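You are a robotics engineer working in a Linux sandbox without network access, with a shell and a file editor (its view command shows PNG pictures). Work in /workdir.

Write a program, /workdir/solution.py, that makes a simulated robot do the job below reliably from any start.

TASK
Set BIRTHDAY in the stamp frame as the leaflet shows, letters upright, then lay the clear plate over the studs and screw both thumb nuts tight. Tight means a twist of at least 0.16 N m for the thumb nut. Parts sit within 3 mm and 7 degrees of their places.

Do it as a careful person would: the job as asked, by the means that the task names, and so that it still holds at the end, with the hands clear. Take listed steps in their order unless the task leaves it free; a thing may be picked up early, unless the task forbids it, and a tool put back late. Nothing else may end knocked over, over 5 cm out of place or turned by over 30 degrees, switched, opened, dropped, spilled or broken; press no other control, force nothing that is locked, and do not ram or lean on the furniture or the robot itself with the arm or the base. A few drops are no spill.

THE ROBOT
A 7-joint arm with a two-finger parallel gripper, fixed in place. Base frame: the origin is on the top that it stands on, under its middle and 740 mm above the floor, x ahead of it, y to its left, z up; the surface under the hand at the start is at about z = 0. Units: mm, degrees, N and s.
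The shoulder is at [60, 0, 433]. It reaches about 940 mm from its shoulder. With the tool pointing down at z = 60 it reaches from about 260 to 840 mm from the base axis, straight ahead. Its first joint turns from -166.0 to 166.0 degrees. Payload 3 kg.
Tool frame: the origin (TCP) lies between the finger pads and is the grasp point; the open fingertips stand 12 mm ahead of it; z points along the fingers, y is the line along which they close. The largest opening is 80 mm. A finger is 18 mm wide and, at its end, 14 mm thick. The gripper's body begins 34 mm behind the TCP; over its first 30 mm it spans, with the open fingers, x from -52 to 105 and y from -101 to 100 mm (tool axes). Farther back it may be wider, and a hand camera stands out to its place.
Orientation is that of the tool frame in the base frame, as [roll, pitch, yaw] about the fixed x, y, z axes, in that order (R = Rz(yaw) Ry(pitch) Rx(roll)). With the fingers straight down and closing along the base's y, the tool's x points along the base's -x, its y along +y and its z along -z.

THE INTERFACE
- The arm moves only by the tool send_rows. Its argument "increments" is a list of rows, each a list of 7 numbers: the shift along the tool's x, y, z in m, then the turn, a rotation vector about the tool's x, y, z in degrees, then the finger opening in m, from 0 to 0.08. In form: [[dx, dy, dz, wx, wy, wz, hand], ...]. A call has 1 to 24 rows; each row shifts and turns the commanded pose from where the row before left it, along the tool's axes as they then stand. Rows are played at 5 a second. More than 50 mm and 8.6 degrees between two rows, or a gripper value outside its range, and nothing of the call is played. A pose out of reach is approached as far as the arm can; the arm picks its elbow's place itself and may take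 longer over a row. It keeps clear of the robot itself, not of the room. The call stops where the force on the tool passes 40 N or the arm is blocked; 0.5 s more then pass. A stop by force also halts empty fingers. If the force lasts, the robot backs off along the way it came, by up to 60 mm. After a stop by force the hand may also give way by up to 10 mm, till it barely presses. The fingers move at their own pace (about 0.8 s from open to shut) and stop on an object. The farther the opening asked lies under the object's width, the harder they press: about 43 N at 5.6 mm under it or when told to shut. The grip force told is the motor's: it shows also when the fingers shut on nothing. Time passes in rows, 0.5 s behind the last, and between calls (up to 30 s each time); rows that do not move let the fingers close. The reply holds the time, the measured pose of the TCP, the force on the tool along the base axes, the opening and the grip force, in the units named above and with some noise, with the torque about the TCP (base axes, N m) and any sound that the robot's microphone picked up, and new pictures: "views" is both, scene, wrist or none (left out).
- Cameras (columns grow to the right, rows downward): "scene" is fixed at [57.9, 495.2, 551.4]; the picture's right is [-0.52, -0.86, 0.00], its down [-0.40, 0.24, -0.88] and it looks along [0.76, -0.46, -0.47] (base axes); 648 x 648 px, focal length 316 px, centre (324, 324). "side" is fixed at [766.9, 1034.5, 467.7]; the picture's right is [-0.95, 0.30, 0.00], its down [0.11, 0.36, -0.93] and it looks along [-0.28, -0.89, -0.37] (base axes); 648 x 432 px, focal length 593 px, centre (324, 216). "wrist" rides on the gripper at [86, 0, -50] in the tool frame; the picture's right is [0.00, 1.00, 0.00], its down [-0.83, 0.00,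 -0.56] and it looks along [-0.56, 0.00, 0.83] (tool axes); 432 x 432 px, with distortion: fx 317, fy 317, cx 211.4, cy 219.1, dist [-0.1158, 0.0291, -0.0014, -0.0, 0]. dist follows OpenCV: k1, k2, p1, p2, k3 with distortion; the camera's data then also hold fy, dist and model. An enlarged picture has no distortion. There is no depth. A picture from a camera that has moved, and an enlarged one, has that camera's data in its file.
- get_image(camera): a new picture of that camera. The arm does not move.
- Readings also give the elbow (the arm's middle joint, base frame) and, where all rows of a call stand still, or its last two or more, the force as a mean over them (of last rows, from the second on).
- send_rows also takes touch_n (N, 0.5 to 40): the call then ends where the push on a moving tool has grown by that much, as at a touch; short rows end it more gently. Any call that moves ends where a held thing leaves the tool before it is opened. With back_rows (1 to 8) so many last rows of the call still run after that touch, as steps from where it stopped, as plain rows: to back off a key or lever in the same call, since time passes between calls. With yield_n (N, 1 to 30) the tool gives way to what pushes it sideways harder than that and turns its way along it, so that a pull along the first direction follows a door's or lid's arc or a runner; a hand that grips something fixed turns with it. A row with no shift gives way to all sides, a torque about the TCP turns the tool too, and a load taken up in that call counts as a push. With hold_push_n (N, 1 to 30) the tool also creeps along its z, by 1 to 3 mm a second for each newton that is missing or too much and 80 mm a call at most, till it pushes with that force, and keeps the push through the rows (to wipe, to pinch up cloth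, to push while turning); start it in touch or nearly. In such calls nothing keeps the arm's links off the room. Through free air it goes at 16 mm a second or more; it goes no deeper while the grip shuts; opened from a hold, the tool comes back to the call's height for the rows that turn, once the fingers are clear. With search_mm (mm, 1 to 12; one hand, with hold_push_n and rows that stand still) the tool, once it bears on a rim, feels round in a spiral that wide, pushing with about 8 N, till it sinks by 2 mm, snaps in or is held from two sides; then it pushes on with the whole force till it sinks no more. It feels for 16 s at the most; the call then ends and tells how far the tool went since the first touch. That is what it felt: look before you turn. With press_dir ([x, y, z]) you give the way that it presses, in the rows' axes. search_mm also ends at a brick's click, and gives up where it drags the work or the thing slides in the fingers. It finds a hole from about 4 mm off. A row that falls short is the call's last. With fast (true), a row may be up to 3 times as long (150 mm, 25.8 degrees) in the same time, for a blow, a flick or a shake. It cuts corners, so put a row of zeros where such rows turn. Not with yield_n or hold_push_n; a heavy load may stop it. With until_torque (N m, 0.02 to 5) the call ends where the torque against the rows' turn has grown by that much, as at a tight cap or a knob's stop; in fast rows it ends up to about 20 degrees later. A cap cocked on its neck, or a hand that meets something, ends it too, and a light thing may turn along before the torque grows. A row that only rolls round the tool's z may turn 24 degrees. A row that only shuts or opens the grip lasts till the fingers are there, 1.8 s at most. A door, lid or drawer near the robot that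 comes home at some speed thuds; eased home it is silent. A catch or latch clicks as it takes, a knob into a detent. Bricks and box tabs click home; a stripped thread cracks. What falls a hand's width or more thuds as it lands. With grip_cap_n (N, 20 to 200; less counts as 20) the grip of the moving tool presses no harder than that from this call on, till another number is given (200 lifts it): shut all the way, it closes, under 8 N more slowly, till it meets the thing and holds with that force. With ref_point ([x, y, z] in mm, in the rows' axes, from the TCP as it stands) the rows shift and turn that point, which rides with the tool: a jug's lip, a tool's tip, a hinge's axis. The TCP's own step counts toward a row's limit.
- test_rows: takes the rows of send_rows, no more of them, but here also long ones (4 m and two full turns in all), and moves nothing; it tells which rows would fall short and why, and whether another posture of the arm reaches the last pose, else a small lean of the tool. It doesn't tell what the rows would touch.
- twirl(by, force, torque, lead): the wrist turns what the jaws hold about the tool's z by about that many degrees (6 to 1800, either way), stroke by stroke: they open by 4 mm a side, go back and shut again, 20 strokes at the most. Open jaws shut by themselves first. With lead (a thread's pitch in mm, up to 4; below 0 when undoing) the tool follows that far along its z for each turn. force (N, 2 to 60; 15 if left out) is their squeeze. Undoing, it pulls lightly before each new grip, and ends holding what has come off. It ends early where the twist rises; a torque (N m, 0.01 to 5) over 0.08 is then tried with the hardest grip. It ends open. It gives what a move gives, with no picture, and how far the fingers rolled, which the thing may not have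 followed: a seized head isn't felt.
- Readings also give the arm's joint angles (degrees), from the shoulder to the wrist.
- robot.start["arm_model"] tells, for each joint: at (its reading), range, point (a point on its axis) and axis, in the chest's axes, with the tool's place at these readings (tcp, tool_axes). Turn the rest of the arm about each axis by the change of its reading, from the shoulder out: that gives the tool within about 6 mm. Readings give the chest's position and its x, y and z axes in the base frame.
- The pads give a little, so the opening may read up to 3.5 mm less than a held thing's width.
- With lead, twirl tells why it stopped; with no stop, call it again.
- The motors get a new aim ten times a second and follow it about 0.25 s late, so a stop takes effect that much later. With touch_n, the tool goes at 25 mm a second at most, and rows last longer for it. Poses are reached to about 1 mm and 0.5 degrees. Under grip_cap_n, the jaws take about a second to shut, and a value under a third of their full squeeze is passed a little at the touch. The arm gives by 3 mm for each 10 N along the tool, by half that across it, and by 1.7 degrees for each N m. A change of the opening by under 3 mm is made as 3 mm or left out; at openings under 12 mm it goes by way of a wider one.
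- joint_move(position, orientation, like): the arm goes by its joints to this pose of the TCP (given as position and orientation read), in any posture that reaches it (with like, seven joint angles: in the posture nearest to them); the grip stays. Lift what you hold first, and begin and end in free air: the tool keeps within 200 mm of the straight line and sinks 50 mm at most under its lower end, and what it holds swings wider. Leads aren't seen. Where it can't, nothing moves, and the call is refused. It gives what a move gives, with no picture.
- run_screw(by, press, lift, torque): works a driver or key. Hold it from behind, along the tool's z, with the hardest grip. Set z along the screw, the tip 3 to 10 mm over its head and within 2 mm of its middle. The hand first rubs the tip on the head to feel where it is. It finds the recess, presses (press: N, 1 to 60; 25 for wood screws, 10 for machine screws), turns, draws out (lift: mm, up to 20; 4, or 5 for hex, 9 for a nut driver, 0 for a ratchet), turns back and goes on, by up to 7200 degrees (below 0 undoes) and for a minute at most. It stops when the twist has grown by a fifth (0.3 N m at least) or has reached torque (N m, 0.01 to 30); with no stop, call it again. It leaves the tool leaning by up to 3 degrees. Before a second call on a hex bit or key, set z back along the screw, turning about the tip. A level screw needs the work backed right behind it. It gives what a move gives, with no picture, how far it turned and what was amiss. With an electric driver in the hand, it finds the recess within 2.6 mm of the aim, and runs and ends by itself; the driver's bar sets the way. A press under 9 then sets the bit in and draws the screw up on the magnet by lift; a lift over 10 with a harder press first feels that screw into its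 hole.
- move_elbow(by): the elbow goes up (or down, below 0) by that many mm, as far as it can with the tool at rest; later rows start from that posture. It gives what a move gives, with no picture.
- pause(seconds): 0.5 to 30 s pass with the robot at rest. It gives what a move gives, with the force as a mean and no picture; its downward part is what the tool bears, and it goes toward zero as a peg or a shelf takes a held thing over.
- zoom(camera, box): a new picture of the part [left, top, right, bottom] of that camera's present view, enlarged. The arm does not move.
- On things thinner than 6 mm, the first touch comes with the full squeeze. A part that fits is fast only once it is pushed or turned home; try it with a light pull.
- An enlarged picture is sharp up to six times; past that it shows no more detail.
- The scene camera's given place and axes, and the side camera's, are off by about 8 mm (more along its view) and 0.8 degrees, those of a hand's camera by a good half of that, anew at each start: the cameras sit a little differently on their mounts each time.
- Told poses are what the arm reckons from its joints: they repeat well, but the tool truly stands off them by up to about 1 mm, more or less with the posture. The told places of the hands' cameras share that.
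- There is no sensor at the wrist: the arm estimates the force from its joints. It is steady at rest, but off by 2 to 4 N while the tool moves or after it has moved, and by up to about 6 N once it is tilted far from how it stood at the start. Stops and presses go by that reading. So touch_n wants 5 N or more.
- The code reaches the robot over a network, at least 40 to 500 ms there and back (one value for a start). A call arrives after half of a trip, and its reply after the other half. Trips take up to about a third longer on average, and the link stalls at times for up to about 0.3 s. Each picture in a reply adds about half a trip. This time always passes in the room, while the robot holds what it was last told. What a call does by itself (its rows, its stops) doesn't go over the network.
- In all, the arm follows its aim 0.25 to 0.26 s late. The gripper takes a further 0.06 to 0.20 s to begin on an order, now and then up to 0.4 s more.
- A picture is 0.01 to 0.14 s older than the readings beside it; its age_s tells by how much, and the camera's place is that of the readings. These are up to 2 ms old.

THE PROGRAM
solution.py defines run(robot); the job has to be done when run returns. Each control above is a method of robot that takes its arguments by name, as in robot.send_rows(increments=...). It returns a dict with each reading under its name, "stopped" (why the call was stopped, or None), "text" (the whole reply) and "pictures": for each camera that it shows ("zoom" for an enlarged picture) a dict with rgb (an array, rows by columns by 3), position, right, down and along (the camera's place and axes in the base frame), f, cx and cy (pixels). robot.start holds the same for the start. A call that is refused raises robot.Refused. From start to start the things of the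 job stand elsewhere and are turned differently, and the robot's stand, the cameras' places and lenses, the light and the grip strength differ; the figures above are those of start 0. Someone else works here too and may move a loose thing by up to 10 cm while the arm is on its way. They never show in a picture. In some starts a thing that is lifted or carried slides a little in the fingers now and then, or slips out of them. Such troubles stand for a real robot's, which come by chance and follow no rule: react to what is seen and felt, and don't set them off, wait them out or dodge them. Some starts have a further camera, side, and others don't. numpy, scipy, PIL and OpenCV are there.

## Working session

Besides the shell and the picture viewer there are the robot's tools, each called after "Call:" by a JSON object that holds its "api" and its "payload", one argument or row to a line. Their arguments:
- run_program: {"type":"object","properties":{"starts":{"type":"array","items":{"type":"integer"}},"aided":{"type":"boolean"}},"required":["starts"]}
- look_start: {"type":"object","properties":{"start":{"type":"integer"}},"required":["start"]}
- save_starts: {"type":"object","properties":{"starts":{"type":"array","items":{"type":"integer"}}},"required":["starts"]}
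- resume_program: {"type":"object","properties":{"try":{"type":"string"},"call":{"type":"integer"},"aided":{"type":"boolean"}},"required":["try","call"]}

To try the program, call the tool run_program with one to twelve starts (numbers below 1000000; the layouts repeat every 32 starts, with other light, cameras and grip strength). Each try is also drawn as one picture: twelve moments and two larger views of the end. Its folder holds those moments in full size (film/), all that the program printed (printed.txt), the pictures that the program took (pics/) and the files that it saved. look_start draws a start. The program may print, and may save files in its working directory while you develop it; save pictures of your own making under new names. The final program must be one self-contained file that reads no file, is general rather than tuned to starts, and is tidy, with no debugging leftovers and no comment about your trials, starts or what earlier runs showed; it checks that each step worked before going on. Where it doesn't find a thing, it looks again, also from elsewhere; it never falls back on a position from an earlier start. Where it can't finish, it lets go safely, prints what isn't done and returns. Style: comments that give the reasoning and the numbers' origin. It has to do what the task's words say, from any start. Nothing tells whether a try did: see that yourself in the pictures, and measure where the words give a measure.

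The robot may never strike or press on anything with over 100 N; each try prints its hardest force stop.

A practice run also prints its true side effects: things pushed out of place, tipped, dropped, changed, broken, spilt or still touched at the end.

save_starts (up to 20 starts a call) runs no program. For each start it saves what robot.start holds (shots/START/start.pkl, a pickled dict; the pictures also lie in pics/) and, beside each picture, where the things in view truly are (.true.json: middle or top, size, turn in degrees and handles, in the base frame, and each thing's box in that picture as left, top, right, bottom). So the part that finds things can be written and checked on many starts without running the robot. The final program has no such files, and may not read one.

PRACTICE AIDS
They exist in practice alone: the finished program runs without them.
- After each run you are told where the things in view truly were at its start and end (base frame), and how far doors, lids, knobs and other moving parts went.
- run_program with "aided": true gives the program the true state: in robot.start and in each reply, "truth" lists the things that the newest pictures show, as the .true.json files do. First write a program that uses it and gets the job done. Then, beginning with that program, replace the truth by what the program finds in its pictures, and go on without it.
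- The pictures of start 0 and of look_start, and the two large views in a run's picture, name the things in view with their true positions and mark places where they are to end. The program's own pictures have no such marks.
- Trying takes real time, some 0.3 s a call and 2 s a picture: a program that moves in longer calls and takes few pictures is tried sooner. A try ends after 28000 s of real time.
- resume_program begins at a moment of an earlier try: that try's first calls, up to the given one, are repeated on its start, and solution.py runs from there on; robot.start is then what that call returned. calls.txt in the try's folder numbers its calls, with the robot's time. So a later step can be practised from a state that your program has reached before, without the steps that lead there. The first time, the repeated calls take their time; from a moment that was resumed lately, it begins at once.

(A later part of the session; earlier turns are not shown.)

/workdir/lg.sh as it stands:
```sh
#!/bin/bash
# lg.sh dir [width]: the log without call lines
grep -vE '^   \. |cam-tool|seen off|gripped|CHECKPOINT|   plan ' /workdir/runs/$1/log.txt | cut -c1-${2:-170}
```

```bash
cd /workdir; wc -l src/*.py; cat src/l_turn.py; cat src/m_run.py
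```

```text
   263 src/a_base.py
   293 src/b_arm.py
   172 src/c_frame.py
   289 src/d_parts.py
    55 src/dev.py
   184 src/e_room.py
   224 src/f_kinds.py
    69 src/g_start.py
   277 src/h_bench.py
   136 src/i_plan.py
   147 src/j_handle.py
   284 src/k_steps.py
    56 src/l_turn.py
    80 src/m_run.py
     3 src/x_all.py
     9 src/x_p1.py
    10 src/x_s2.py
    34 src/x_survey.py
     9 src/x_t.py
  2594 total


# ---------------------------------------------------------------- turning the frame round
def slide_to_wall(arm, way, most):
    """Moves the held frame sideways till it touches its holder, and eases off."""
    arm.play([shifted(arm.aim, way * s) for s in np.arange(0.6, most, 0.6)], touch_n=6)
    dbg('   wall', arm.T[:3, 3], arm.reply['wrist_force'], bool(arm.stop))
    arm.play([shifted(arm.aim, -0.3 * way)])


def lower_into_holder(bench, seat):
    """The pocket has 0.5 mm of play on a length of 210, which is finer than the camera. So one corner
    dips in well clear of the walls and feels its way to both; then the frame is levelled about it."""
    arm, frame = bench.arm, bench.frame
    # Dipping the end that is nearer to the base leans the hand outward, which helps its reach.
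    end = -np.sign(seat[:2, 0] @ (seat[:2, 3] - SHOULDER[:2]))
    side = -np.sign(seat[:2, 1] @ (seat[:2, 3] - SHOULDER[:2])) or 1
    corner = np.array(FRAME_SIZE) * (end / 2, side / 2, -1)
    along, across = end * seat[:3, 0], side * seat[:3, 1]

    def tool(at, pitch, roll):
        axes = seat[:3, :3] @ rot('y', end * pitch) @ rot('x', -side * roll)
        return pose(at - axes @ corner, axes) @ inv(frame.held)

    # Tilted by 2.5 and 9 degrees and 5 mm deep, the frame's other edges clear the rim by 2 mm.
    at = apply(seat, corner) - 4 * along - 3 * across + (POCKET_DEPTH - 5) * UP
    if not arm.trim(tool(at + 14 * UP, 2.5, 9), 0.4) or arm.feel_down(14, 8, (7, 14)) < 11:
        raise Trouble('the frame met the rim of its holder')
    slide_to_wall(arm, along, 9)
    slide_to_wall(arm, across, 7.5)
    at = apply(arm.aim @ frame.held, corner)
    dbg('   corner', (at - apply(seat, corner)) @ seat[:3, :3])
    arm.play([tool(at, 2.5, roll) for roll in (7.5, 6, 4.5, 3, 1.5, 0)] + [tool(at, pitch, 0) for pitch in (2, 1.5, 1, 0.5, 0)],
             touch_n=12)
    arm.feel_down(8, 7, (0, 8))
    height = (arm.T @ frame.held - seat)[2, 3]
    dbg('   lowered', height, arm.reply['wrist_force'])
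    if height > 2.5:
        raise Trouble('the frame stays %.0f mm over the floor of its holder' % height)


def turn_frame(bench, seat):
    """Lifts the frame out of its holder and puts it back the other way round, at `seat`."""
    arm, frame = bench.arm, bench.frame
    goals = [Place(0, seat)]
    end = carry(bench, fetch(bench, frame, goals), goals, 35)
    lower_into_holder(bench, seat)
    let_go(bench, end.opening)
    bench.put(frame, seat)
    arm.rise(frame.hover)
    for _ in looks(bench, seat[:3, 3], 220):
        T = bench.read_frame(seat)
        if T is not None and T[2, 3] == seat[2, 3] and norm((T - seat)[:3, 3]) < 4:
            return
    bench.put(frame, T)
    raise Trouble('the frame does not sit in its holder')


# ---------------------------------------------------------------- the job
def is_reversed(bench):
    return bench.frame.T[:2, 0] @ bench.home[:2, 0] < 0


def reverse_frame(bench):
    """Brings the frame's far end within reach, or puts it back as it was."""
    insist(bench, turn_frame, bench.home if is_reversed(bench) else bench.home @ flat(0, 0, 0, 180))


def set_word(bench):
    """Sets the pegs from the nearer end on, so that each has one neighbour at most. Then it reads
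    them all again, since the fingers may have upset that neighbour."""
    order = sorted((range(8), range(7, -1, -1)), key=lambda ks: radius(socket(bench.frame.T, ks[0])[:3, 3]))[0]
    for _ in range(3):
        for k in order:
            if k in bench.filled:
                continue
            places = peg_places(bench.frame.T, k)
            way = Planner(bench.room, bench.pegs[k]).cheapest(places, places)
            dbg('SOCKET', k, way and round(way.end.cost, 1))
            if len(bench.filled) >= 3 and (way is None or way.end.cost > 2.5) \
                    and radius(places[0].T[:3, 3]) > radius(bench.home[:3, 3]):
                checkpoint(bench, 'before turn')
                reverse_frame(bench)
            insist(bench, set_peg, k)
        bench.travel(bench.viewpoint(bench.frame.T[:3, 3], 220, 0))
        upset = [k for k in order if not peg_is_seated(bench, k)]
        if not upset:
            return
        for k in upset:
            bench.mount(bench.pegs[k], None)
    raise Trouble('the pegs do not stay in their sockets')


def screw_nuts(bench):
    """The nearer nut comes first: it holds the plate, should the frame have to be turned round."""
    def seat(x):
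        return bench.frame.T @ pose((x, 0, NUT_TOP))

    for nut, x in zip(bench.nuts, sorted((-STUD_X, STUD_X), key=lambda x: radius(seat(x)[:3, 3]))):
        if bench.started and strokes(bench, nut, seat(x)) is None:
            reverse_frame(bench)
            checkpoint(bench, 'turned')
        twist = insist(bench, screw_nut, nut, x)
        print('The %s is tight: the pads slipped on it at about %.2f N m.' % (nut.name, twist))
        checkpoint(bench, 'nut')
    if is_reversed(bench):
        reverse_frame(bench)


def withdraw(arm, bench):
    """Leaves the hand empty and high over the work."""
    if bench and bench.load:
        try:
            recover(bench)
        except Trouble:
            # It is set down where it is, on whatever is under it.
            arm.feel_down(arm.T[2, 3], 6)
    arm.grip(max(arm.opening, arm.gap + 8 * (arm.opening == 0)))
    arm.straight(reachable(at_height(arm.aim, max(arm.aim[2, 3], 200))), 30)


def run(robot):
    arm, bench = Arm(robot), None
    steps = [('set the word', set_word), ('lay the plate', lambda bench: insist(bench, lay_plate)),
             ('tighten both nuts', screw_nuts)]
    try:
        bench = Bench(arm, calibrate(arm, find_frame(arm)))
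        bench.survey()
        while steps:
            checkpoint(bench, steps[0][0])
            steps[0][1](bench)
            steps.pop(0)
        print('%s is set, the plate is on and both nuts are tight.' % WORD)
    except (Trouble, robot.Refused) as trouble:
        print('Not done: %s. The reason: %s.' % (', '.join(name for name, _ in steps), trouble))
    withdraw(arm, bench)
```

```bash
cd /workdir; ./lg.sh 033_start6 200 | head -120
```

```text
sighting scene [546.  616.   28.5] [550.73 617.16  23.47]
FRAME [546.54 622.94  28.43] 45.104645195495074 mount [ 8.15 -1.91 -6.28] [-0.36 -0.6  -0.06] miss 0.1605540780734253 6
leads [('B', 5, [-173, -162]), ('I', 6, [-153, -114]), ('R', 5, [-58, 61]), ('A', 6, [-89, -104]), ('nut', 5, [-59, 60]), ('D', 3, [-279, -160]), ('Y', 3, [-330, -117]), ('R', 1, [-440, 5]), ('T', 2, 
found peg B [538.59 387.67  33.  ] 52 0
found peg I [518.95 435.17  33.  ] -60 0
found peg D [462.8  314.29  33.  ] -14 0
found peg A [555.87 485.74  33.  ] -87 0
found first nut [461.3  630.27  14.  ] 0 0
found second nut [287.7  611.22  14.  ] 0 0
found peg R [234.72 313.9   33.  ] 86 0
found peg T [204.77 374.92  33.  ] 7 0
found peg H [165.02 435.01  33.  ] -144 0
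found peg Y [398.62 309.44  33.  ] -147 0
found plate [328.12 580.42  24.  ] 45.125879595108266
SOCKET 0 0.0
MOVE peg B final cost 0.0 width 22 tool in part [0. 0. 2.] lean 0 0 start 0.0 end 0.0 place 0.0 cpu 16
   held peg B across -0.54 y 0.21 ray -1.27 pivot 0.5 met 0.97 
   frame at -59.5 [0.35 0.23 0.  ] 0.07 met 0.84
   feel (0, 0) before [ 0.27  0.11 -0.03] after [ 0.37 -0.19] depth 20.7 [-0.4, 0.4, 1.8]
   height [ 0.28 -0.34  0.75] free [ 0.11 -0.48  1.01]
SOCKET 1 0.0
MOVE peg I final cost 0.1 width 22 tool in part [ 2.5 -0.   2. ] lean 0 0 start 0.0 end 0.0 place 0.0 cpu 17
   held peg I across -0.35 y 0.03 ray -0.54 pivot 1.3 met 0.81 
   frame at -42.5 [0.43 0.02 0.  ] -0.05 met 0.98
   feel (0, 0) before [ 0.37 -0.54 -0.13] after [-0.43 -0.24] depth 20.1 [1.8, 0.0, 3.3]
   height [-0.08  0.09  0.52] free [0.09 0.23 0.76]
SOCKET 2 0.3
MOVE peg R final cost 0.4 width 22 tool in part [2.5 0.  2. ] lean 0 0 start 0.0 end 0.3 place 0.0 cpu 19
   held peg R across -0.35 y 0.00 ray -0.95 pivot 0.4 met 0.92 
   frame at -25.5 [0.09 0.05 0.  ] 0.07 met 0.90
   feel (0, 0) before [ 0.14 -0.06  0.67] after [ 0.04 -0.16] depth 19.9 [1.9, -2.3, 4.7]
   height [ 0.29 -0.34  0.95] free [ 0.01 -0.58  1.38]
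SOCKET 3 0.5
MOVE peg T final cost 0.9 width 22 tool in part [1.07 0.   2.31] lean 10 10 start 0.3 end 0.5 place 0.0 cpu 21
   held peg T across -0.35 y 0.04 ray -1.01 pivot 1.2 met 0.87 
   frame at -8.5 [-0.47 -0.05  0.  ] 0.04 met 1.00
   feel (0, 0) before [ 0.42 -0.09  0.47] after [-0.08  0.01] depth 19.9 [-1.8, -0.2, 3.8]
   height [ 0.32 -0.37  0.76] free [ 0.   -0.65  1.13]
SOCKET 4 1.0
MOVE peg H final cost 1.4 width 22 tool in part [1.07 0.   2.31] lean 10 10 start 0.3 end 1.0 place 0.0 cpu 24
   held peg H across -0.08 y -0.02 ray -1.39 pivot 0.5 met 0.90 
   frame at 8.5 [-0.11 -0.05  0.  ] 0.06 met 1.00
   feel (0, 0) before [-0.38 -0.02 -0.13] after [-0.28  0.58] depth 20.0 [1.2, -1.3, 3.2]
   height [-0.23  0.27  0.31] free [-1.   -0.4   1.23]
SOCKET 5 1.2
MOVE peg D final cost 1.8 width 22 tool in part [-0.39  0.    2.37] lean 19 19 start 0.5 end 1.2 place 0.6 cpu 26
   held peg D across 1.47 y 0.07 ray 0.25 pivot -0.1 met 0.97 SLID
   held peg D across -0.01 y 0.00 ray 0.26 pivot -0.0 met 0.98 
   frame at 25.5 [0.07 0.26 0.  ] 0.04 met 0.95
   feel (0, 0) before [-0.28  0.69  0.3 ] after [0.12 0.09] depth 15.4 [-1.9, -0.9, 2.2]
   height [-0.13  0.16  1.14] free [0.11 0.35 1.78]
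SOCKET 6 1.4
MOVE peg A final cost 2.9 width 22 tool in part [-1.83  0.    2.18] lean 29 29 start 1.4 end 1.4 place 0.6 cpu 29
   held peg A across -0.55 y -0.01 ray -0.93 pivot 0.3 met 1.00 
   frame at 42.5 [0.06 0.36 0.  ] 0.02 met 0.86
   feel (0, 0) before [ 0.34 -0.07  0.47] after [ 0.44 -0.17] depth 15.8 [-2.2, -2.5, 1.8]
   height [ 0.03 -0.03  0.85] free [ 0.05 -0.01  0.95]
SOCKET 7 2.1
MOVE peg Y final cost 3.5 width 22 tool in part [-4.    0.    0.93] lean 30 29 start 0.8 end 2.8 place 1.4 cpu 32
   held peg Y across -0.36 y 0.01 ray -0.84 pivot 0.2 met 1.00 
   frame at 59.5 [-0.08  0.04  0.  ] -0.02 met 0.71
   feel (0, 0) before [-0.11  0.09 -0.13] after [ 0.39 -0.11] depth 9.0 [0.2, -2.8, 1.6]
   height [ 0.22 -0.31 -0.16] free [ 0.19 -0.33 -0.29]
   height [ 0.66 -0.53 -0.81] free [ 0.12 -1.2   0.99]
   height [ 0.51 -0.42 -0.66] free [ 0.11 -0.9   0.42]
   height [ 0.68 -0.59  0.01] free [ 0.26 -1.07  0.95]
   height [ 0.71 -0.62  0.1 ] free [ 0.34 -1.04  0.81]
   height [ 0.33 -0.29 -0.34] free [-0.34 -1.05  0.81]
   height [ 0.44 -0.4  -0.05] free [-0.75 -1.72  1.76]
   height [ 0.58 -0.53  0.19] free [ 0.52 -0.6   0.27]
   height [ 0.57 -0.52  0.47] free [ 1.03 -0.03 -0.1 ]
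MOVE plate final cost 0.0 width 30 tool in part [-35.   0.   3.] lean 0 0 start 0.0 end 0.0 place 0.0 cpu 35
   held plate across 0.29 y 0.06 ray -0.10 pivot 0.4 met 0.89 
   frame at 0 [ 0.59 -0.4   0.  ] -0.04 met 0.95
   feel (0, 0) before [-0.46  0.37  0.07] after [0.04 0.87] depth 13.9 [0.9, -0.7, 4.7]
   laid [ 1.82 -0.29  0.76  1.81  0.04  0.29] met 0.88
MOVE first nut final cost 0.0 width 23 tool in part [0. 0. 1.] lean 0 0 start 0.0 end 0.0 place 0.0 cpu 37
   held first nut across -0.38 y -0.21 ray -1.52 pivot 0.2 met 1.00 
   frame at -86.5 [1.2  0.16 0.  ] -0.10 met 0.99
   tip felt 0.27208221117957976 stopped in row 7: the force on the tool changed by as much as was asked; the commanded pose now lies on the row's line, as far along as the tool got
   feel (0, 0) before [-0.02  0.21 -0.6 ] after [0.08 0.81] depth 2.3 [1.1, -2.8, 5.7]
   height [-0.58 -0.83  6.13] free [-1.46 -0.22  7.35]
STROKES span 180 lean 0 tool in part [0. 0. 1.] opening 35 cost 0.0 cpu 39
   stroke left 5.80 180 open [-2.1  0.9 -0.6] drift [0. 0. 0.]
   stroke left 5.30 180 open [0.3 0.1 2.8] drift [-0.16  0.07  0.  ]
   stroke left 4.80 180 open [-1.5 -1.3  1.4] drift [-0.13  0.07  0.  ]
   stroke left 4.30 180 open [-0.6 -0.3  2.3] drift [-0.25 -0.02  0.  ]
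   stroke left 3.80 180 open [-0.5  0.1  0.5] drift [-0.29 -0.05  0.  ]
   stroke left 3.30 180 open [-0.5  0.  -0.1] drift [-0.33 -0.04  0.  ]
   stroke left 2.80 180 open [ 0.  -0.1  0.1] drift [-0.37 -0.04  0.  ]
   stroke left 2.30 180 open [-1.1  0.1  1. ] drift [-0.37 -0.05  0.  ]
   stroke left 1.80 180 open [-0.5  0.6  3.3] drift [-0.45 -0.04  0.  ]
   stroke left 1.30 180 open [-0.1  0.6  0.3] drift [-0.49  0.01  0.  ]
   stroke left 0.80 180 open [ 0.   0.5 -0.2] drift [-0.49  0.05  0.  ]
   stroke left 0.30 165 open [0.3 0.7 2.4] drift [-0.49  0.09  0.  ]
   snap [-0.3 -1.4  2.5]
   height [-0.5   0.18  0.24] free [-0.75 -0.53  1.11]
MOVE frame stage cost 1.3 width 44 tool in part [-2.08  0.    8.08] lean 10 10 start 0.7 end 0.3 place 0.0 cpu 40
   word [0, 1, 2, 3, 4, 5, 6, 7] seen 41.7 scale 1.007 [546.55 623.34  41.  ]
MOVE frame final cost 1.3 width 44 tool in part [2.08 0.   8.08] lean 10 10 start 0.3 end 0.7 place 0.0 cpu 42
   word [0, 1, 2, 3, 4, 5, 6, 7] seen 34.0 scale 1.004 [550.04 313.75  33.  ]
TROUBLE the arm was stopped: stopped in row 1: the held thing left the tool; the commanded pose is now the measured one
found peg T [543.3  308.39  33.  ] 33 0
found peg H [557.72 317.56  33.  ] 33 0
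found peg D [571.98 326.65  33.  ] 33 0
   word [0, 1, 2, 3, 4, 5, 6, 7] seen 33.5 scale 1.001 [550.5  312.89  33.  ]
MOVE frame final cost 1.3 width 44 tool in part [2.08 0.   8.08] lean 10 10 start 0.3 end 0.7 place 0.0 cpu 45
   word [0, 1, 2, 3, 4, 5, 6, 7] seen 33.9 scale 1.004 [550.42 313.29  33.  ]
   wall [544.6 619.7  49.3] [2.1, -0.6, -1.2] True
   wall [547.1 617.4  49.5] [0.4, -1.3, -1.5] True
   corner [ 0.11 -0.92  5.46]
   lowered 0.37649357577765485 [1.9, -0.7, 1.5]
   word [0, 1, 2, 3, 4, 5, 6, 7] seen 41.8 scale 1.008 [545.87 622.33  41.  ]
   word [0, 1, 2, 3, 4, 5, 6, 7] seen 41.7 scale 1.007 [546.77 623.02  41.  ]
   word [0, 1, 2, 3, 4, 5, 6, 7] seen 41.7 scale 1.005 [546.13 622.89  41.  ]
   word [0, 1, 2, 3] seen 42.2 scale 1.001 [545.91 622.26  41.  ]
TROUBLE the frame does not sit in its holder
MOVE frame final cost 1.7 width 44 tool in part [2.08 0.   8.08] lean 10 10 start 0.6 end 0.7 place 0.0 cpu 50
   word [0, 1, 2, 3, 4, 5, 6, 7] seen 41.4 scale 1.007 [545.88 622.23  41.  ]
   wall [544.5 619.2  49. ] [1.5, -0.1, -1.4] True
```

```bash
cd /workdir; cat src/a_base.py src/b_arm.py
```

```text
"""Sets BIRTHDAY in the stamp frame, lays the clear plate over the studs and tightens both nuts."""
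import collections
import functools
import itertools

import cv2
import numpy as np
from scipy.ndimage import map_coordinates
from scipy.optimize import least_squares
from scipy.spatial import KDTree
from scipy.spatial.transform import Rotation

# Lengths are in mm and angles in degrees. A pose is a 4 x 4 matrix.

# ---------------------------------------------------------------- the kit
# Sizes are measured on the parts. The frame's axes: x along the row from socket 1 to 8, y away
# from the printed numbers, origin in the middle of its top face.
FRAME_SIZE = (210.0, 44.0, 16.5)
FRAME_TOP = 28.5                    # above the table, when it sits in its holder
HOLDER_RIM, POCKET_DEPTH = 22.0, 10.0
SOCKET_SIZE = (13.0, 17.0)
SOCKET_X = (np.arange(8) - 3.5) * 17.0
STUD_X = 86.5
# Heights above the frame's top: of its collars and studs, and of the tops of the mounted parts.
COLLAR_TOP, STUD_TOP = 12.2, 26.7
PEG_TOP, PLATE_TOP, NUT_TOP = 12.5, COLLAR_TOP + 6, COLLAR_TOP + 20
PEG_HEIGHT = 33.0

UP = np.array([0.0, 0.0, 1.0])
# Sets of motions that a fit may change: shifts along x, y, z are 0 to 2, turns about them 3 to 5.
ALL, LEVEL, UPRIGHT = [0, 1, 2, 3, 4, 5], [0, 1, 5], [0, 1, 2, 5]


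class Trouble(Exception):
    """A step didn't work; the message tells what was seen or felt."""


# ---------------------------------------------------------------- poses
def pose(at=(0, 0, 0), turn=None):
    T = np.eye(4)
    T[:3, 3] = at
    if turn is not None:
        T[:3, :3] = turn
    return T


def rotvec(vector):
    return cv2.Rodrigues(np.radians(np.array(vector, float)))[0]


def rot(axis, angle):
    return rotvec(np.eye(3)['xyz'.index(axis)] * angle)


def turn_between(A, B):
    """The rotation vector from A to B, in A's axes."""
    return Rotation.from_matrix(A[:3, :3].T @ B[:3, :3]).as_rotvec(degrees=True)


def flat(x, y, z, yaw):
    return pose((x, y, z), rot('z', yaw))


def yaw_of(T):
    return np.degrees(np.arctan2(T[1, 0], T[0, 0]))


def shifted(T, by):
    return pose(T[:3, 3] + by, T[:3, :3])


def at_height(T, z):
    return pose((*T[:2, 3], z), T[:3, :3])


def tilt_of(T):
    """The angle between a pose's z and the vertical, up or down."""
    return np.degrees(np.arccos(min(abs(T[2, 2]), 1.0)))


def apply(T, points):
    return np.asarray(points, float) @ T[:3, :3].T + T[:3, 3]


inv = np.linalg.inv
norm = np.linalg.norm


def unit(v):
    return v / np.maximum(norm(v, axis=-1, keepdims=True), 1e-9)


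def wrap(angle, low=-180.0):
    return (angle - low) % 360.0 + low


def corners(low, high):
    return np.array(list(itertools.product(*zip(low, high))), float)


# ---------------------------------------------------------------- pictures
class View:
    """A picture and its camera. `mount` corrects the camera's told pose, in its own axes."""

    def __init__(self, picture, mount=None):
        self.rgb = np.ascontiguousarray(picture['rgb'])
        axes = np.column_stack([picture[k] for k in ('right', 'down', 'along')])
        self.told = pose(picture['position'], Rotation.from_matrix(axes).as_matrix())
        self.T = self.told if mount is None else self.told @ mount
        self.f = picture['f']
        # The told centre counts from a pixel's corner; arrays count from its middle.
        self.centre = np.array([picture['cx'], picture['cy']]) - 0.5
        self.k1, self.k2 = picture.get('dist', (0, 0))[:2]
        self.size = np.array(self.rgb.shape[1::-1])
        self.hidden = np.zeros(self.rgb.shape[:2], np.uint8)   # where the fingers are
        self.gain = np.ones(3)                                 # takes out the colour cast

    @property
    def eye(self):
        return self.T[:3, 3]

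    def colours(self):
        """The picture without its colour cast and grain."""
        return cv2.GaussianBlur((self.rgb * self.gain).astype(np.float32), (0, 0), 0.8) + 1

    def project(self, points, T=None):
        T = self.T if T is None else T
        q = (np.asarray(points, float) - T[:3, 3]) @ T[:3, :3]
        xy = q[..., :2] / np.maximum(q[..., 2:], 1.0)
        if self.k1:
            r2 = np.minimum((xy ** 2).sum(-1, keepdims=True), 2.0)
            xy = xy * (1 + self.k1 * r2 + self.k2 * r2 ** 2)
        return xy * self.f + self.centre

    def rays(self, pixels):
        seen = xy = (np.asarray(pixels, float) - self.centre) / self.f
        for _ in range(8 if self.k1 else 0):
            r2 = (xy ** 2).sum(-1, keepdims=True)
            xy = seen / (1 + self.k1 * r2 + self.k2 * r2 ** 2)
        return np.concatenate([xy, np.ones_like(xy[..., :1])], -1) @ self.T[:3, :3].T

    def on_level(self, pixels, z):
        ray = self.rays(pixels)
        return self.eye + ray * (z - self.eye[2]) / np.minimum(ray[..., 2:], -1e-3)

    def scale(self, point):
        """Pixels per mm at that point."""
        return self.f / max((point - self.eye) @ self.T[:3, 2], 1.0)

    def shows(self, pixels, border=2):
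        inside = ((pixels >= border) & (pixels <= self.size - 1 - border)).all(-1)
        at = np.clip(np.round(pixels), 0, self.size - 1).astype(int)
        return inside & (self.hidden[at[..., 1], at[..., 0]] == 0)

    def box_round(self, points, margin, T=None):
        """The square to enlarge for these points and `margin` mm round them, or None."""
        T = self.T if T is None else T
        points = np.atleast_2d(points)
        pixels = self.project(points, T)
        spare = margin * self.f / max(np.mean((points - T[:3, 3]) @ T[:3, 2]), 30)
        low, high = (np.clip(p, 0, self.size) for p in (pixels.min(0) - spare, pixels.max(0) + spare))
        if (high - low).min() < 8:
            return None
        # An enlargement is sharp up to six times.
        half = np.clip((high - low).max(), self.size.max() / 6, self.size.min()) / 2
        middle = np.clip((low + high) / 2, half, self.size - half)
        return [int(round(v)) for v in (*(middle - half), *(middle + half))]

    def outline(self, points):
        """Mask of the convex body with these corners."""
        mask = np.zeros_like(self.hidden)
        pixels = np.clip(self.project(points), -5000, 5000)
        cv2.fillConvexPoly(mask, cv2.convexHull(np.round(pixels * 8).astype(np.int32)), 1, shift=3)
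        return mask

    def flatten(self, T, half, step, image=None):
        """The plane z = 0 of T as a map, rows along its y and columns along its x, with the
        mask of what the picture shows of it."""
        image = self.rgb if image is None else image
        x, y = (np.arange(-round(h / step), round(h / step) + 1) * step for h in half)
        grid = np.stack(np.broadcast_arrays(x[None, :], y[:, None], 0.0), -1)
        pixels = self.project(apply(T, grid)).astype(np.float32)
        blur = 0.4 * step * self.scale(T[:3, 3])
        if 0.6 < blur < 6:
            image = cv2.GaussianBlur(image, (0, 0), blur)
        return (cv2.remap(image, pixels, None, cv2.INTER_LINEAR, borderMode=cv2.BORDER_REPLICATE),
                self.shows(pixels, 0))


def edge_offsets(view, image, points, tangents, outward, reach, signed):
    """Looks across model edges, `reach` mm either way, for the sharpest step in `image`.

    With `signed`, only steps that get brighter going outward count. Returns which points found
    one, where it lies, the pixel normals and the slopes as a share of the brightness there."""
    at = view.project(points)
    along = unit(view.project(points + 0.1 * tangents) - at)
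    normal = along[:, ::-1] * (1, -1)
    normal *= np.where(((view.project(points + 0.1 * outward) - at) * normal).sum(1) < 0, -1, 1)[:, None]
    span = max(2.5, reach * view.scale(points.mean(0)))
    steps = np.arange(-np.ceil(span * 2) - 2, np.ceil(span * 2) + 3) / 2
    line = at[:, None] + steps[None, :, None] * normal[:, None]
    # Five parallel lines are averaged against the grain of the picture.
    wide = (line[None] + np.arange(-2, 3)[:, None, None, None] * along[None, :, None]).astype(np.float32)
    values = np.mean([cv2.remap(image, w, None, cv2.INTER_LINEAR, borderMode=cv2.BORDER_REPLICATE)
                      for w in wide], 0).reshape(len(at), len(steps), -1)
    slope = np.gradient(cv2.GaussianBlur(values, (7, 1), 1.4).reshape(values.shape), axis=1) * 2
    slope = slope[..., 0] if signed else norm(slope, axis=2)
    # Of two like steps the nearer one wins.
    best = (slope * (1 - 0.4 * (steps / steps[-1]) ** 2))[:, 2:-2].argmax(1) + 2
    rows = np.arange(len(at))
    for _ in range(2):
        best = np.clip(best + np.sign(slope[rows, best + 1] - slope[rows, best - 1]).astype(int)
                       * (np.maximum(slope[rows, best + 1], slope[rows, best - 1]) > slope[rows, best]),
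                       1, len(steps) - 2)
    before, peak, after = (slope[rows, best + k] for k in (-1, 0, 1))
    shift = steps[best] + np.clip(0.25 * (after - before) / np.maximum(2 * peak - before - after, 1e-6), -0.5, 0.5)
    found = at + shift[:, None] * normal
    ok = (peak >= np.maximum(before, after)) & (peak > 0) & view.shows(at, 4) & view.shows(found, 4)
    return ok, found, normal, peak / (values[rows, best].mean(1) + 12)


def placed_edges(T, edges):
    return apply(T, edges[:, 0]), edges[:, 1] @ T[:3, :3].T, edges[:, 2] @ T[:3, :3].T


def moved(T, x):
    """The pose after a shift x[:3] and a turn x[3:], both along its own axes."""
    return T @ pose(x[:3], rotvec(x[3:]))


def fit_edges(view, image, T, edges, free, reaches, signed=False, faint=0.015):
    """Moves a model until its edges lie on steps in the picture.

    `edges` holds rows of point, tangent and outward normal; `free` lists which of the six motions
    of moved() may change. Returns the pose and the share of the shown edges that were met."""
    met = 0.0
    for reach in reaches:
        points, tangents, outward = placed_edges(T, edges)
        ok, found, normal, strength = edge_offsets(view, image, points, tangents, outward, reach, signed)
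        ok &= strength > faint
        if ok.sum() < 12:
            return T, 0.0
        scale = view.scale(points[ok].mean(0))

        def misses(values):
            x = np.zeros(6)
            x[free] = values
            miss = ((view.project(apply(moved(T, x), edges[ok, 0])) - found[ok]) * normal[ok]).sum(1)
            # The faint pull towards the guess settles motions that the edges leave open.
            return np.r_[miss / scale, 0.01 * values]

        fit = least_squares(misses, np.zeros(len(free)), loss='cauchy', f_scale=0.3 * reach, max_nfev=12)
        x = np.zeros(6)
        x[free] = fit.x
        T = moved(T, x)
        near = abs(fit.fun[:ok.sum()]) < max(0.35, 1 / scale)
        met = near.sum() / view.shows(view.project(points), 4).sum()
    return T, met


def red_image(view):
    """The red channel, in which wood is brightest against holes, ink and the black holder."""
    return view.rgb[..., 0].astype(np.float32)


# ---------------------------------------------------------------- the arm
SHOULDER = np.array([60.0, 0.0, 433.0])
ARM_SPAN = (232.0, 712.0)   # shoulder to wrist: 223 folded and 719 stretched, less a reserve
UPPER_ARM, FOREARM = 326.6, 392.8
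WRIST_BACK, WRIST_ASIDE = 207.0, 88.0   # the wrist's place from the TCP, by the arm model
ROLL_RANGE = (-200.0, 110.0)            # the last joint's range, less 9 degrees a side
CAMERA = np.array([86.0, 0.0, -50.0])   # in the tool's axes
DOWN = np.diag([-1.0, 1.0, -1.0])       # fingers down, camera towards the base's -x


def azimuth(point):
    return np.degrees(np.arctan2(point[1] - SHOULDER[1], point[0] - SHOULDER[0]))


def radius(point):
    return norm(point[:2] - SHOULDER[:2])


def polar(r, angle, z):
    return np.array([*(SHOULDER[:2] + r * rot('z', angle)[:2, 0]), z])


def within(point, near, far):
    """The point, moved towards or away from the first joint's axis into that ring."""
    return polar(np.clip(radius(point), near, far), azimuth(point), point[2])


def hand(yaw, pitch=0.0):
    """The tool's axes: the camera looks towards `yaw`; `pitch` swings the fingers to its side."""
    return rot('z', yaw) @ DOWN @ rot('y', pitch)


def lean_and_roll(T):
    """Splits the tool's axes into a lean from the vertical and about the last joint's angle."""
    axis = np.cross(-UP, T[:3, 2])
    lean = unit(axis) * np.degrees(np.arctan2(norm(axis), -T[2, 2]))
    yaw = yaw_of(rotvec(-lean) @ T[:3, :3] @ DOWN)
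    # The gap in the joint's range lies round 135 degrees.
    return lean, wrap(azimuth(T[:3, 3]) - yaw, -225.0)


def wrist_of(T):
    """Where the wrist is when it stands aside towards the shoulder, as in a long reach."""
    axis = T[:3, 2]
    back = T[:3, 3] - WRIST_BACK * axis
    # Close to the base the offset still points at the first joint's axis, not up.
    aim = np.array([*SHOULDER[:2], back[2] + 0.25 * (SHOULDER[2] - back[2])]) - back
    return back + WRIST_ASIDE * unit(aim - (aim @ axis) * axis)


def nominal_joints(T):
    """About the joint angles for this pose with the elbow at its top."""
    wrist = wrist_of(T)
    span = np.clip(norm(wrist - SHOULDER), 100, 719)

    def corner(a, b, opposite):
        return np.degrees(np.arccos((a * a + b * b - opposite * opposite) / (2 * a * b)))

    # The elbow stands 82.5 mm aside, so the links' lines are 14.6 and 12.1 degrees off their axes.
    shoulder = np.degrees(np.arctan2(radius(wrist), wrist[2] - SHOULDER[2])) - corner(UPPER_ARM, span, FOREARM) - 14.6
    elbow = 206.7 - corner(UPPER_ARM, FOREARM, span)
    outward = np.degrees(np.arctan2(T[:3, 2] @ rot('z', azimuth(wrist))[:, 0], -T[2, 2]))
    return [azimuth(wrist), shoulder, 0.0, elbow, 0.0, 180 - outward - shoulder - elbow, lean_and_roll(T)[1]]


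def reserve(T):
    """How many mm the arm is from being fully stretched or folded, or from its own column. A degree
    to the stop of the wrist's bend (-33 degrees, less a reserve) counts as 3 mm."""
    span = norm(wrist_of(T) - SHOULDER)
    if span > 450:
        return ARM_SPAN[1] - span
    # The robot keeps the fingers 180 mm, the camera 160 and the hand's ends 105 from the column's axis.
    near = [radius(p) for p in apply(T, [(0, 0, 0), CAMERA, (0, -101, -35), (0, 101, -35)])] - np.array([180, 165, 110, 110])
    return min(span - ARM_SPAN[0], 3 * (nominal_joints(T)[5] + 28), *near)


def in_reach(T):
    return reserve(T) >= 0 and ROLL_RANGE[0] < lean_and_roll(T)[1] < ROLL_RANGE[1]


def line(A, B, step, angle=6.0):
    """Poses on the straight way from A to B, at most `step` mm and `angle` degrees apart."""
    turn, way = turn_between(A, B), B[:3, 3] - A[:3, 3]
    n = int(max(1, np.ceil(norm(way) / step), np.ceil(norm(turn) / angle)))
    return [pose(A[:3, 3] + way * k / n, A[:3, :3] @ rotvec(turn * k / n)) for k in range(1, n + 1)]


def reachable(T, spare=0.0):
    """The pose, moved along the radius as little as it takes to bring it within reach."""
    for _ in range(40):
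        if reserve(T) >= spare:
            break
        at = T[:3, 3]
        T = pose(polar(radius(at) + (-6 if radius(at) > 500 else 6), azimuth(at), at[2]), T[:3, :3])
    return T


def sweep(A, B):
    """Poses from A to B: on the straight line, but round the base, within reach, and with the
    last joint kept off the gap in its range."""
    def coordinates(T):
        lean, roll = lean_and_roll(T)
        return np.array([*T[:3, 3], roll, *(rot('z', -azimuth(T[:3, 3])) @ lean)])

    a, b = coordinates(A), coordinates(B)
    length = norm((b - a)[:2])
    t = np.linspace(0, 1, 101)
    c = a + (b - a) * t[:, None]
    # The hand is 100 mm wide a side, and the stand reaches 80 mm beyond the first joint's axis.
    least = np.minimum(300, np.minimum(radius(a) + 0.6 * length * t, radius(b) + 0.6 * length * (1 - t)))
    angle = np.array([azimuth(p) for p in c])
    at = np.array([polar(max(radius(p), r), q, p[2]) for p, r, q in zip(c, least, angle)])
    if abs(angle[-1] - angle[0]) > 120:
        angle = np.linspace(angle[0], angle[-1], len(t))
        at = np.array([polar(radius(p), q, p[2]) for p, q in zip(at, angle)])
    # A row may hold 50 mm and 8.6 degrees.
    turn = abs(np.diff(angle - c[:, 3])) + norm(np.diff(c[:, 4:], axis=0), axis=1) \
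        + abs(np.diff(angle)) * np.radians(norm(c[1:, 4:], axis=1))
    cost = np.r_[0, np.cumsum(np.maximum(norm(np.diff(at, axis=0), axis=1) / 44, turn / 8) + 1e-6)]
    # Start and end are eased; the middle is then 1.2 times as fast as the mean.
    n = int(np.ceil(1.2 * cost[-1]))
    k = np.arange(1, n) / n
    table = np.column_stack([at, angle, c[:, 3:]])
    poses = []
    for done in cost[-1] * (k - 0.2 * np.sin(2 * np.pi * k) / (2 * np.pi)):
        row = [np.interp(done, cost, column) for column in table.T]
        poses.append(reachable(pose(row[:3], rotvec(rot('z', row[3]) @ row[5:]) @ hand(row[3] - row[4]))))
    return poses + [B]


def finger_corners(gap, side, grow=0.0):
    """One finger as two convex bodies in the tool's axes: its tip, and the shank that spreads."""
    y = gap / 2
    tip = corners((-9 - grow, y - grow, -7), (9 + grow, y + 14 + grow, 12 + grow))
    shank = np.vstack([corners((-9 - grow, y + 5 - grow, -5), (9 + grow, y + 14 + grow, -5)),
                       corners((-11 - grow, y + 8 - grow, -37), (11 + grow, y + 26 + grow, -22))])
    return [body * (1, side, 1) for body in (tip, shank)]


class Arm:
    """Sends rows, keeps track of the commanded pose, and takes the hand camera's pictures."""

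    def __init__(self, robot):
        self.robot = robot
        self.mount = np.eye(4)
        self.gain = np.ones(3)
        self.opening = 80.0
        self.note(robot.start)
        self.aim = self.T
        self.blank = View(robot.start['pictures']['wrist'])
        self.camera = pose(CAMERA, (inv(self.T) @ self.blank.told)[:3, :3])     # as told, in the tool's axes

    def note(self, reply):
        self.reply = reply
        self.T = pose(reply['position'], Rotation.from_euler('xyz', reply['orientation'], degrees=True).as_matrix())
        self.gap = reply['finger_gap']
        self.stop = reply['stopped']
        self.settled = False

    def rows(self, poses):
        """The rows to these poses, and the pose they end at. The robot rounds a row to 0.1 mm and
        0.01 degrees, so each row makes up for the rounding of those before it."""
        rows, last = [], self.aim
        for T in poses:
            shift, turn = np.round((inv(last) @ T)[:3, 3], 1), np.round(turn_between(last, T), 2)
            rows.append([float(v) for v in (*shift / 1000, *turn, self.opening / 1000)])
            last = moved(last, np.r_[shift, turn])
        return rows, last

    def play(self, poses, opening=None, **options):
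        """Goes through the poses. Returns False where the robot stopped on the way."""
        if opening is not None:
            self.opening = float(np.clip(opening, 0, 80))
        limits = np.array([49.0, 8.5]) * (3 if options.get('fast') else 1)
        poses = [T for A, B in zip([self.aim] + poses, poses) for T in line(A, B, *limits)]
        calls = int(np.ceil(len(poses) / 24))
        for part in np.array_split(np.arange(len(poses)), calls):
            rows, self.aim = self.rows([poses[i] for i in part])
            self.note(self.robot.send_rows(increments=rows, **options))
            if not self.stop and any(key.startswith('out of reach') for key in self.reply):
                self.stop = 'a pose was out of reach'
            if self.stop:
                self.aim = self.T
                return False
        return True

    def straight(self, T, step=20.0, rest=0, **options):
        return self.play(line(self.aim, T, step) + [T] * rest, **options)

    def follow(self, poses, opening=None):
        """A long way through free air."""
        for part in np.array_split(np.arange(len(poses)), int(np.ceil(len(poses) / 24))):
            if not self.play([poses[i] for i in part], opening):
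                return False
            self.straighten()
        return True

    def swing(self, T, rest=1):
        return self.follow(sweep(self.aim, T) + [T] * rest)

    def rise(self, by, **options):
        return self.straight(shifted(self.aim, by * UP), 15, **options)

    def trim(self, T, tolerance=0.2):
        """Goes to the pose and takes out the millimetre or so that the joints' friction leaves."""
        if not self.straight(T, 10, 1):
            return False
        for _ in range(3):
            miss = T[:3, 3] - self.T[:3, 3]
            if norm(miss) < tolerance and norm(turn_between(T, self.T)) < 2 * tolerance:
                break
            if norm(miss) > 4:
                self.stop = 'it stays %.0f mm off its aim' % norm(miss)
                self.aim = self.T
                return False
            aim = pose(self.aim[:3, 3] + 0.8 * miss, self.aim[:3, :3] @ rotvec(0.8 * turn_between(self.T, T)))
            if not self.play([aim, aim]):
                return False
        return True

    def feel_down(self, depth, touch=7.0, slow=()):
        """Goes down till the hand or its load touches. Between the two depths `slow` it creeps,
        since a stop takes effect 0.25 s late. Returns how far it went."""
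        start, done, poses = self.T[2, 3], 0.0, []
        while done < depth:
            done = min(depth, done + (1.2 if slow and slow[0] - 3 < done < slow[1] else 4.0))
            poses.append(shifted(self.aim, -done * UP))
        self.play(poses, touch_n=touch)
        return start - self.T[2, 3]

    def straighten(self):
        """Turns of the hand drag the elbow sideways, till joints end at their stops."""
        if abs(self.reply['joint angles'][2]) > 38:
            self.note(self.robot.move_elbow(by=80))
        if abs(self.reply['joint angles'][2]) > 90 and self.aim[2, 3] > 150:
            angles = Rotation.from_matrix(self.aim[:3, :3]).as_euler('xyz', degrees=True)
            try:
                self.note(self.robot.joint_move(position=self.aim[:3, 3].tolist(), orientation=angles.tolist(),
                                                like=[float(q) for q in nominal_joints(self.aim)]))
            except self.robot.Refused:
                pass    # the present posture serves, too

    def grip(self, opening, **options):
        return self.play([self.aim], opening, **options)

    def settle(self):
        if not self.settled:
            self.note(self.robot.pause(seconds=0.5))
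            self.settled = True

    def seen(self, picture):
        """A picture's told place and the tool's differ by about 1 mm. The hand is steered by the
        tool's, so the camera's is reckoned from that."""
        view = View(picture)
        view.told[:3, 3] = self.T[:3, 3] + view.told[:3, :3] @ self.camera[:3, :3].T @ self.camera[:3, 3]
        view.T = view.told @ self.mount
        view.gain = self.gain
        for side in (-1, 1):
            for body in finger_corners(self.gap, side, 0.7 if self.calibrated else 5.0):
                view.hidden |= view.outline(apply(self.T, body))
        return view

    @property
    def calibrated(self):
        return not np.array_equal(self.mount, np.eye(4))

    def picture(self):
        self.settle()
        return self.seen(self.robot.get_image(camera='wrist')['pictures']['wrist'])

    def zoom(self, points, margin):
        """An enlarged picture of these points and `margin` mm round them, or None."""
        self.settle()
        box = self.blank.box_round(points, margin, self.T @ self.camera @ self.mount)
        return box and self.seen(self.robot.zoom(camera='wrist', box=box)['pictures']['zoom'])


def looking_at(point, axes, distance, slant):
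    """The tool pose from which the camera sees the point `slant` degrees off the fingers' way."""
    return pose(point - axes @ (CAMERA + distance * rot('y', -slant)[:, 2]), axes)


def vantage(point, roll, distance, slant, low=90.0):
    """A pose to look at the point from, leaning only as far as the reach asks for."""
    angle = azimuth(point)
    for lean in (0, 10, 20, 30) if radius(point) > 500 else (0, -10, -20):
        T = looking_at(point, rotvec(rot('z', angle)[:, 1] * -lean) @ hand(angle - roll), distance, slant)
        T[2, 3] = max(T[2, 3], low)
        if reserve(T) >= 25:
            break
    return reachable(T, 25)
```

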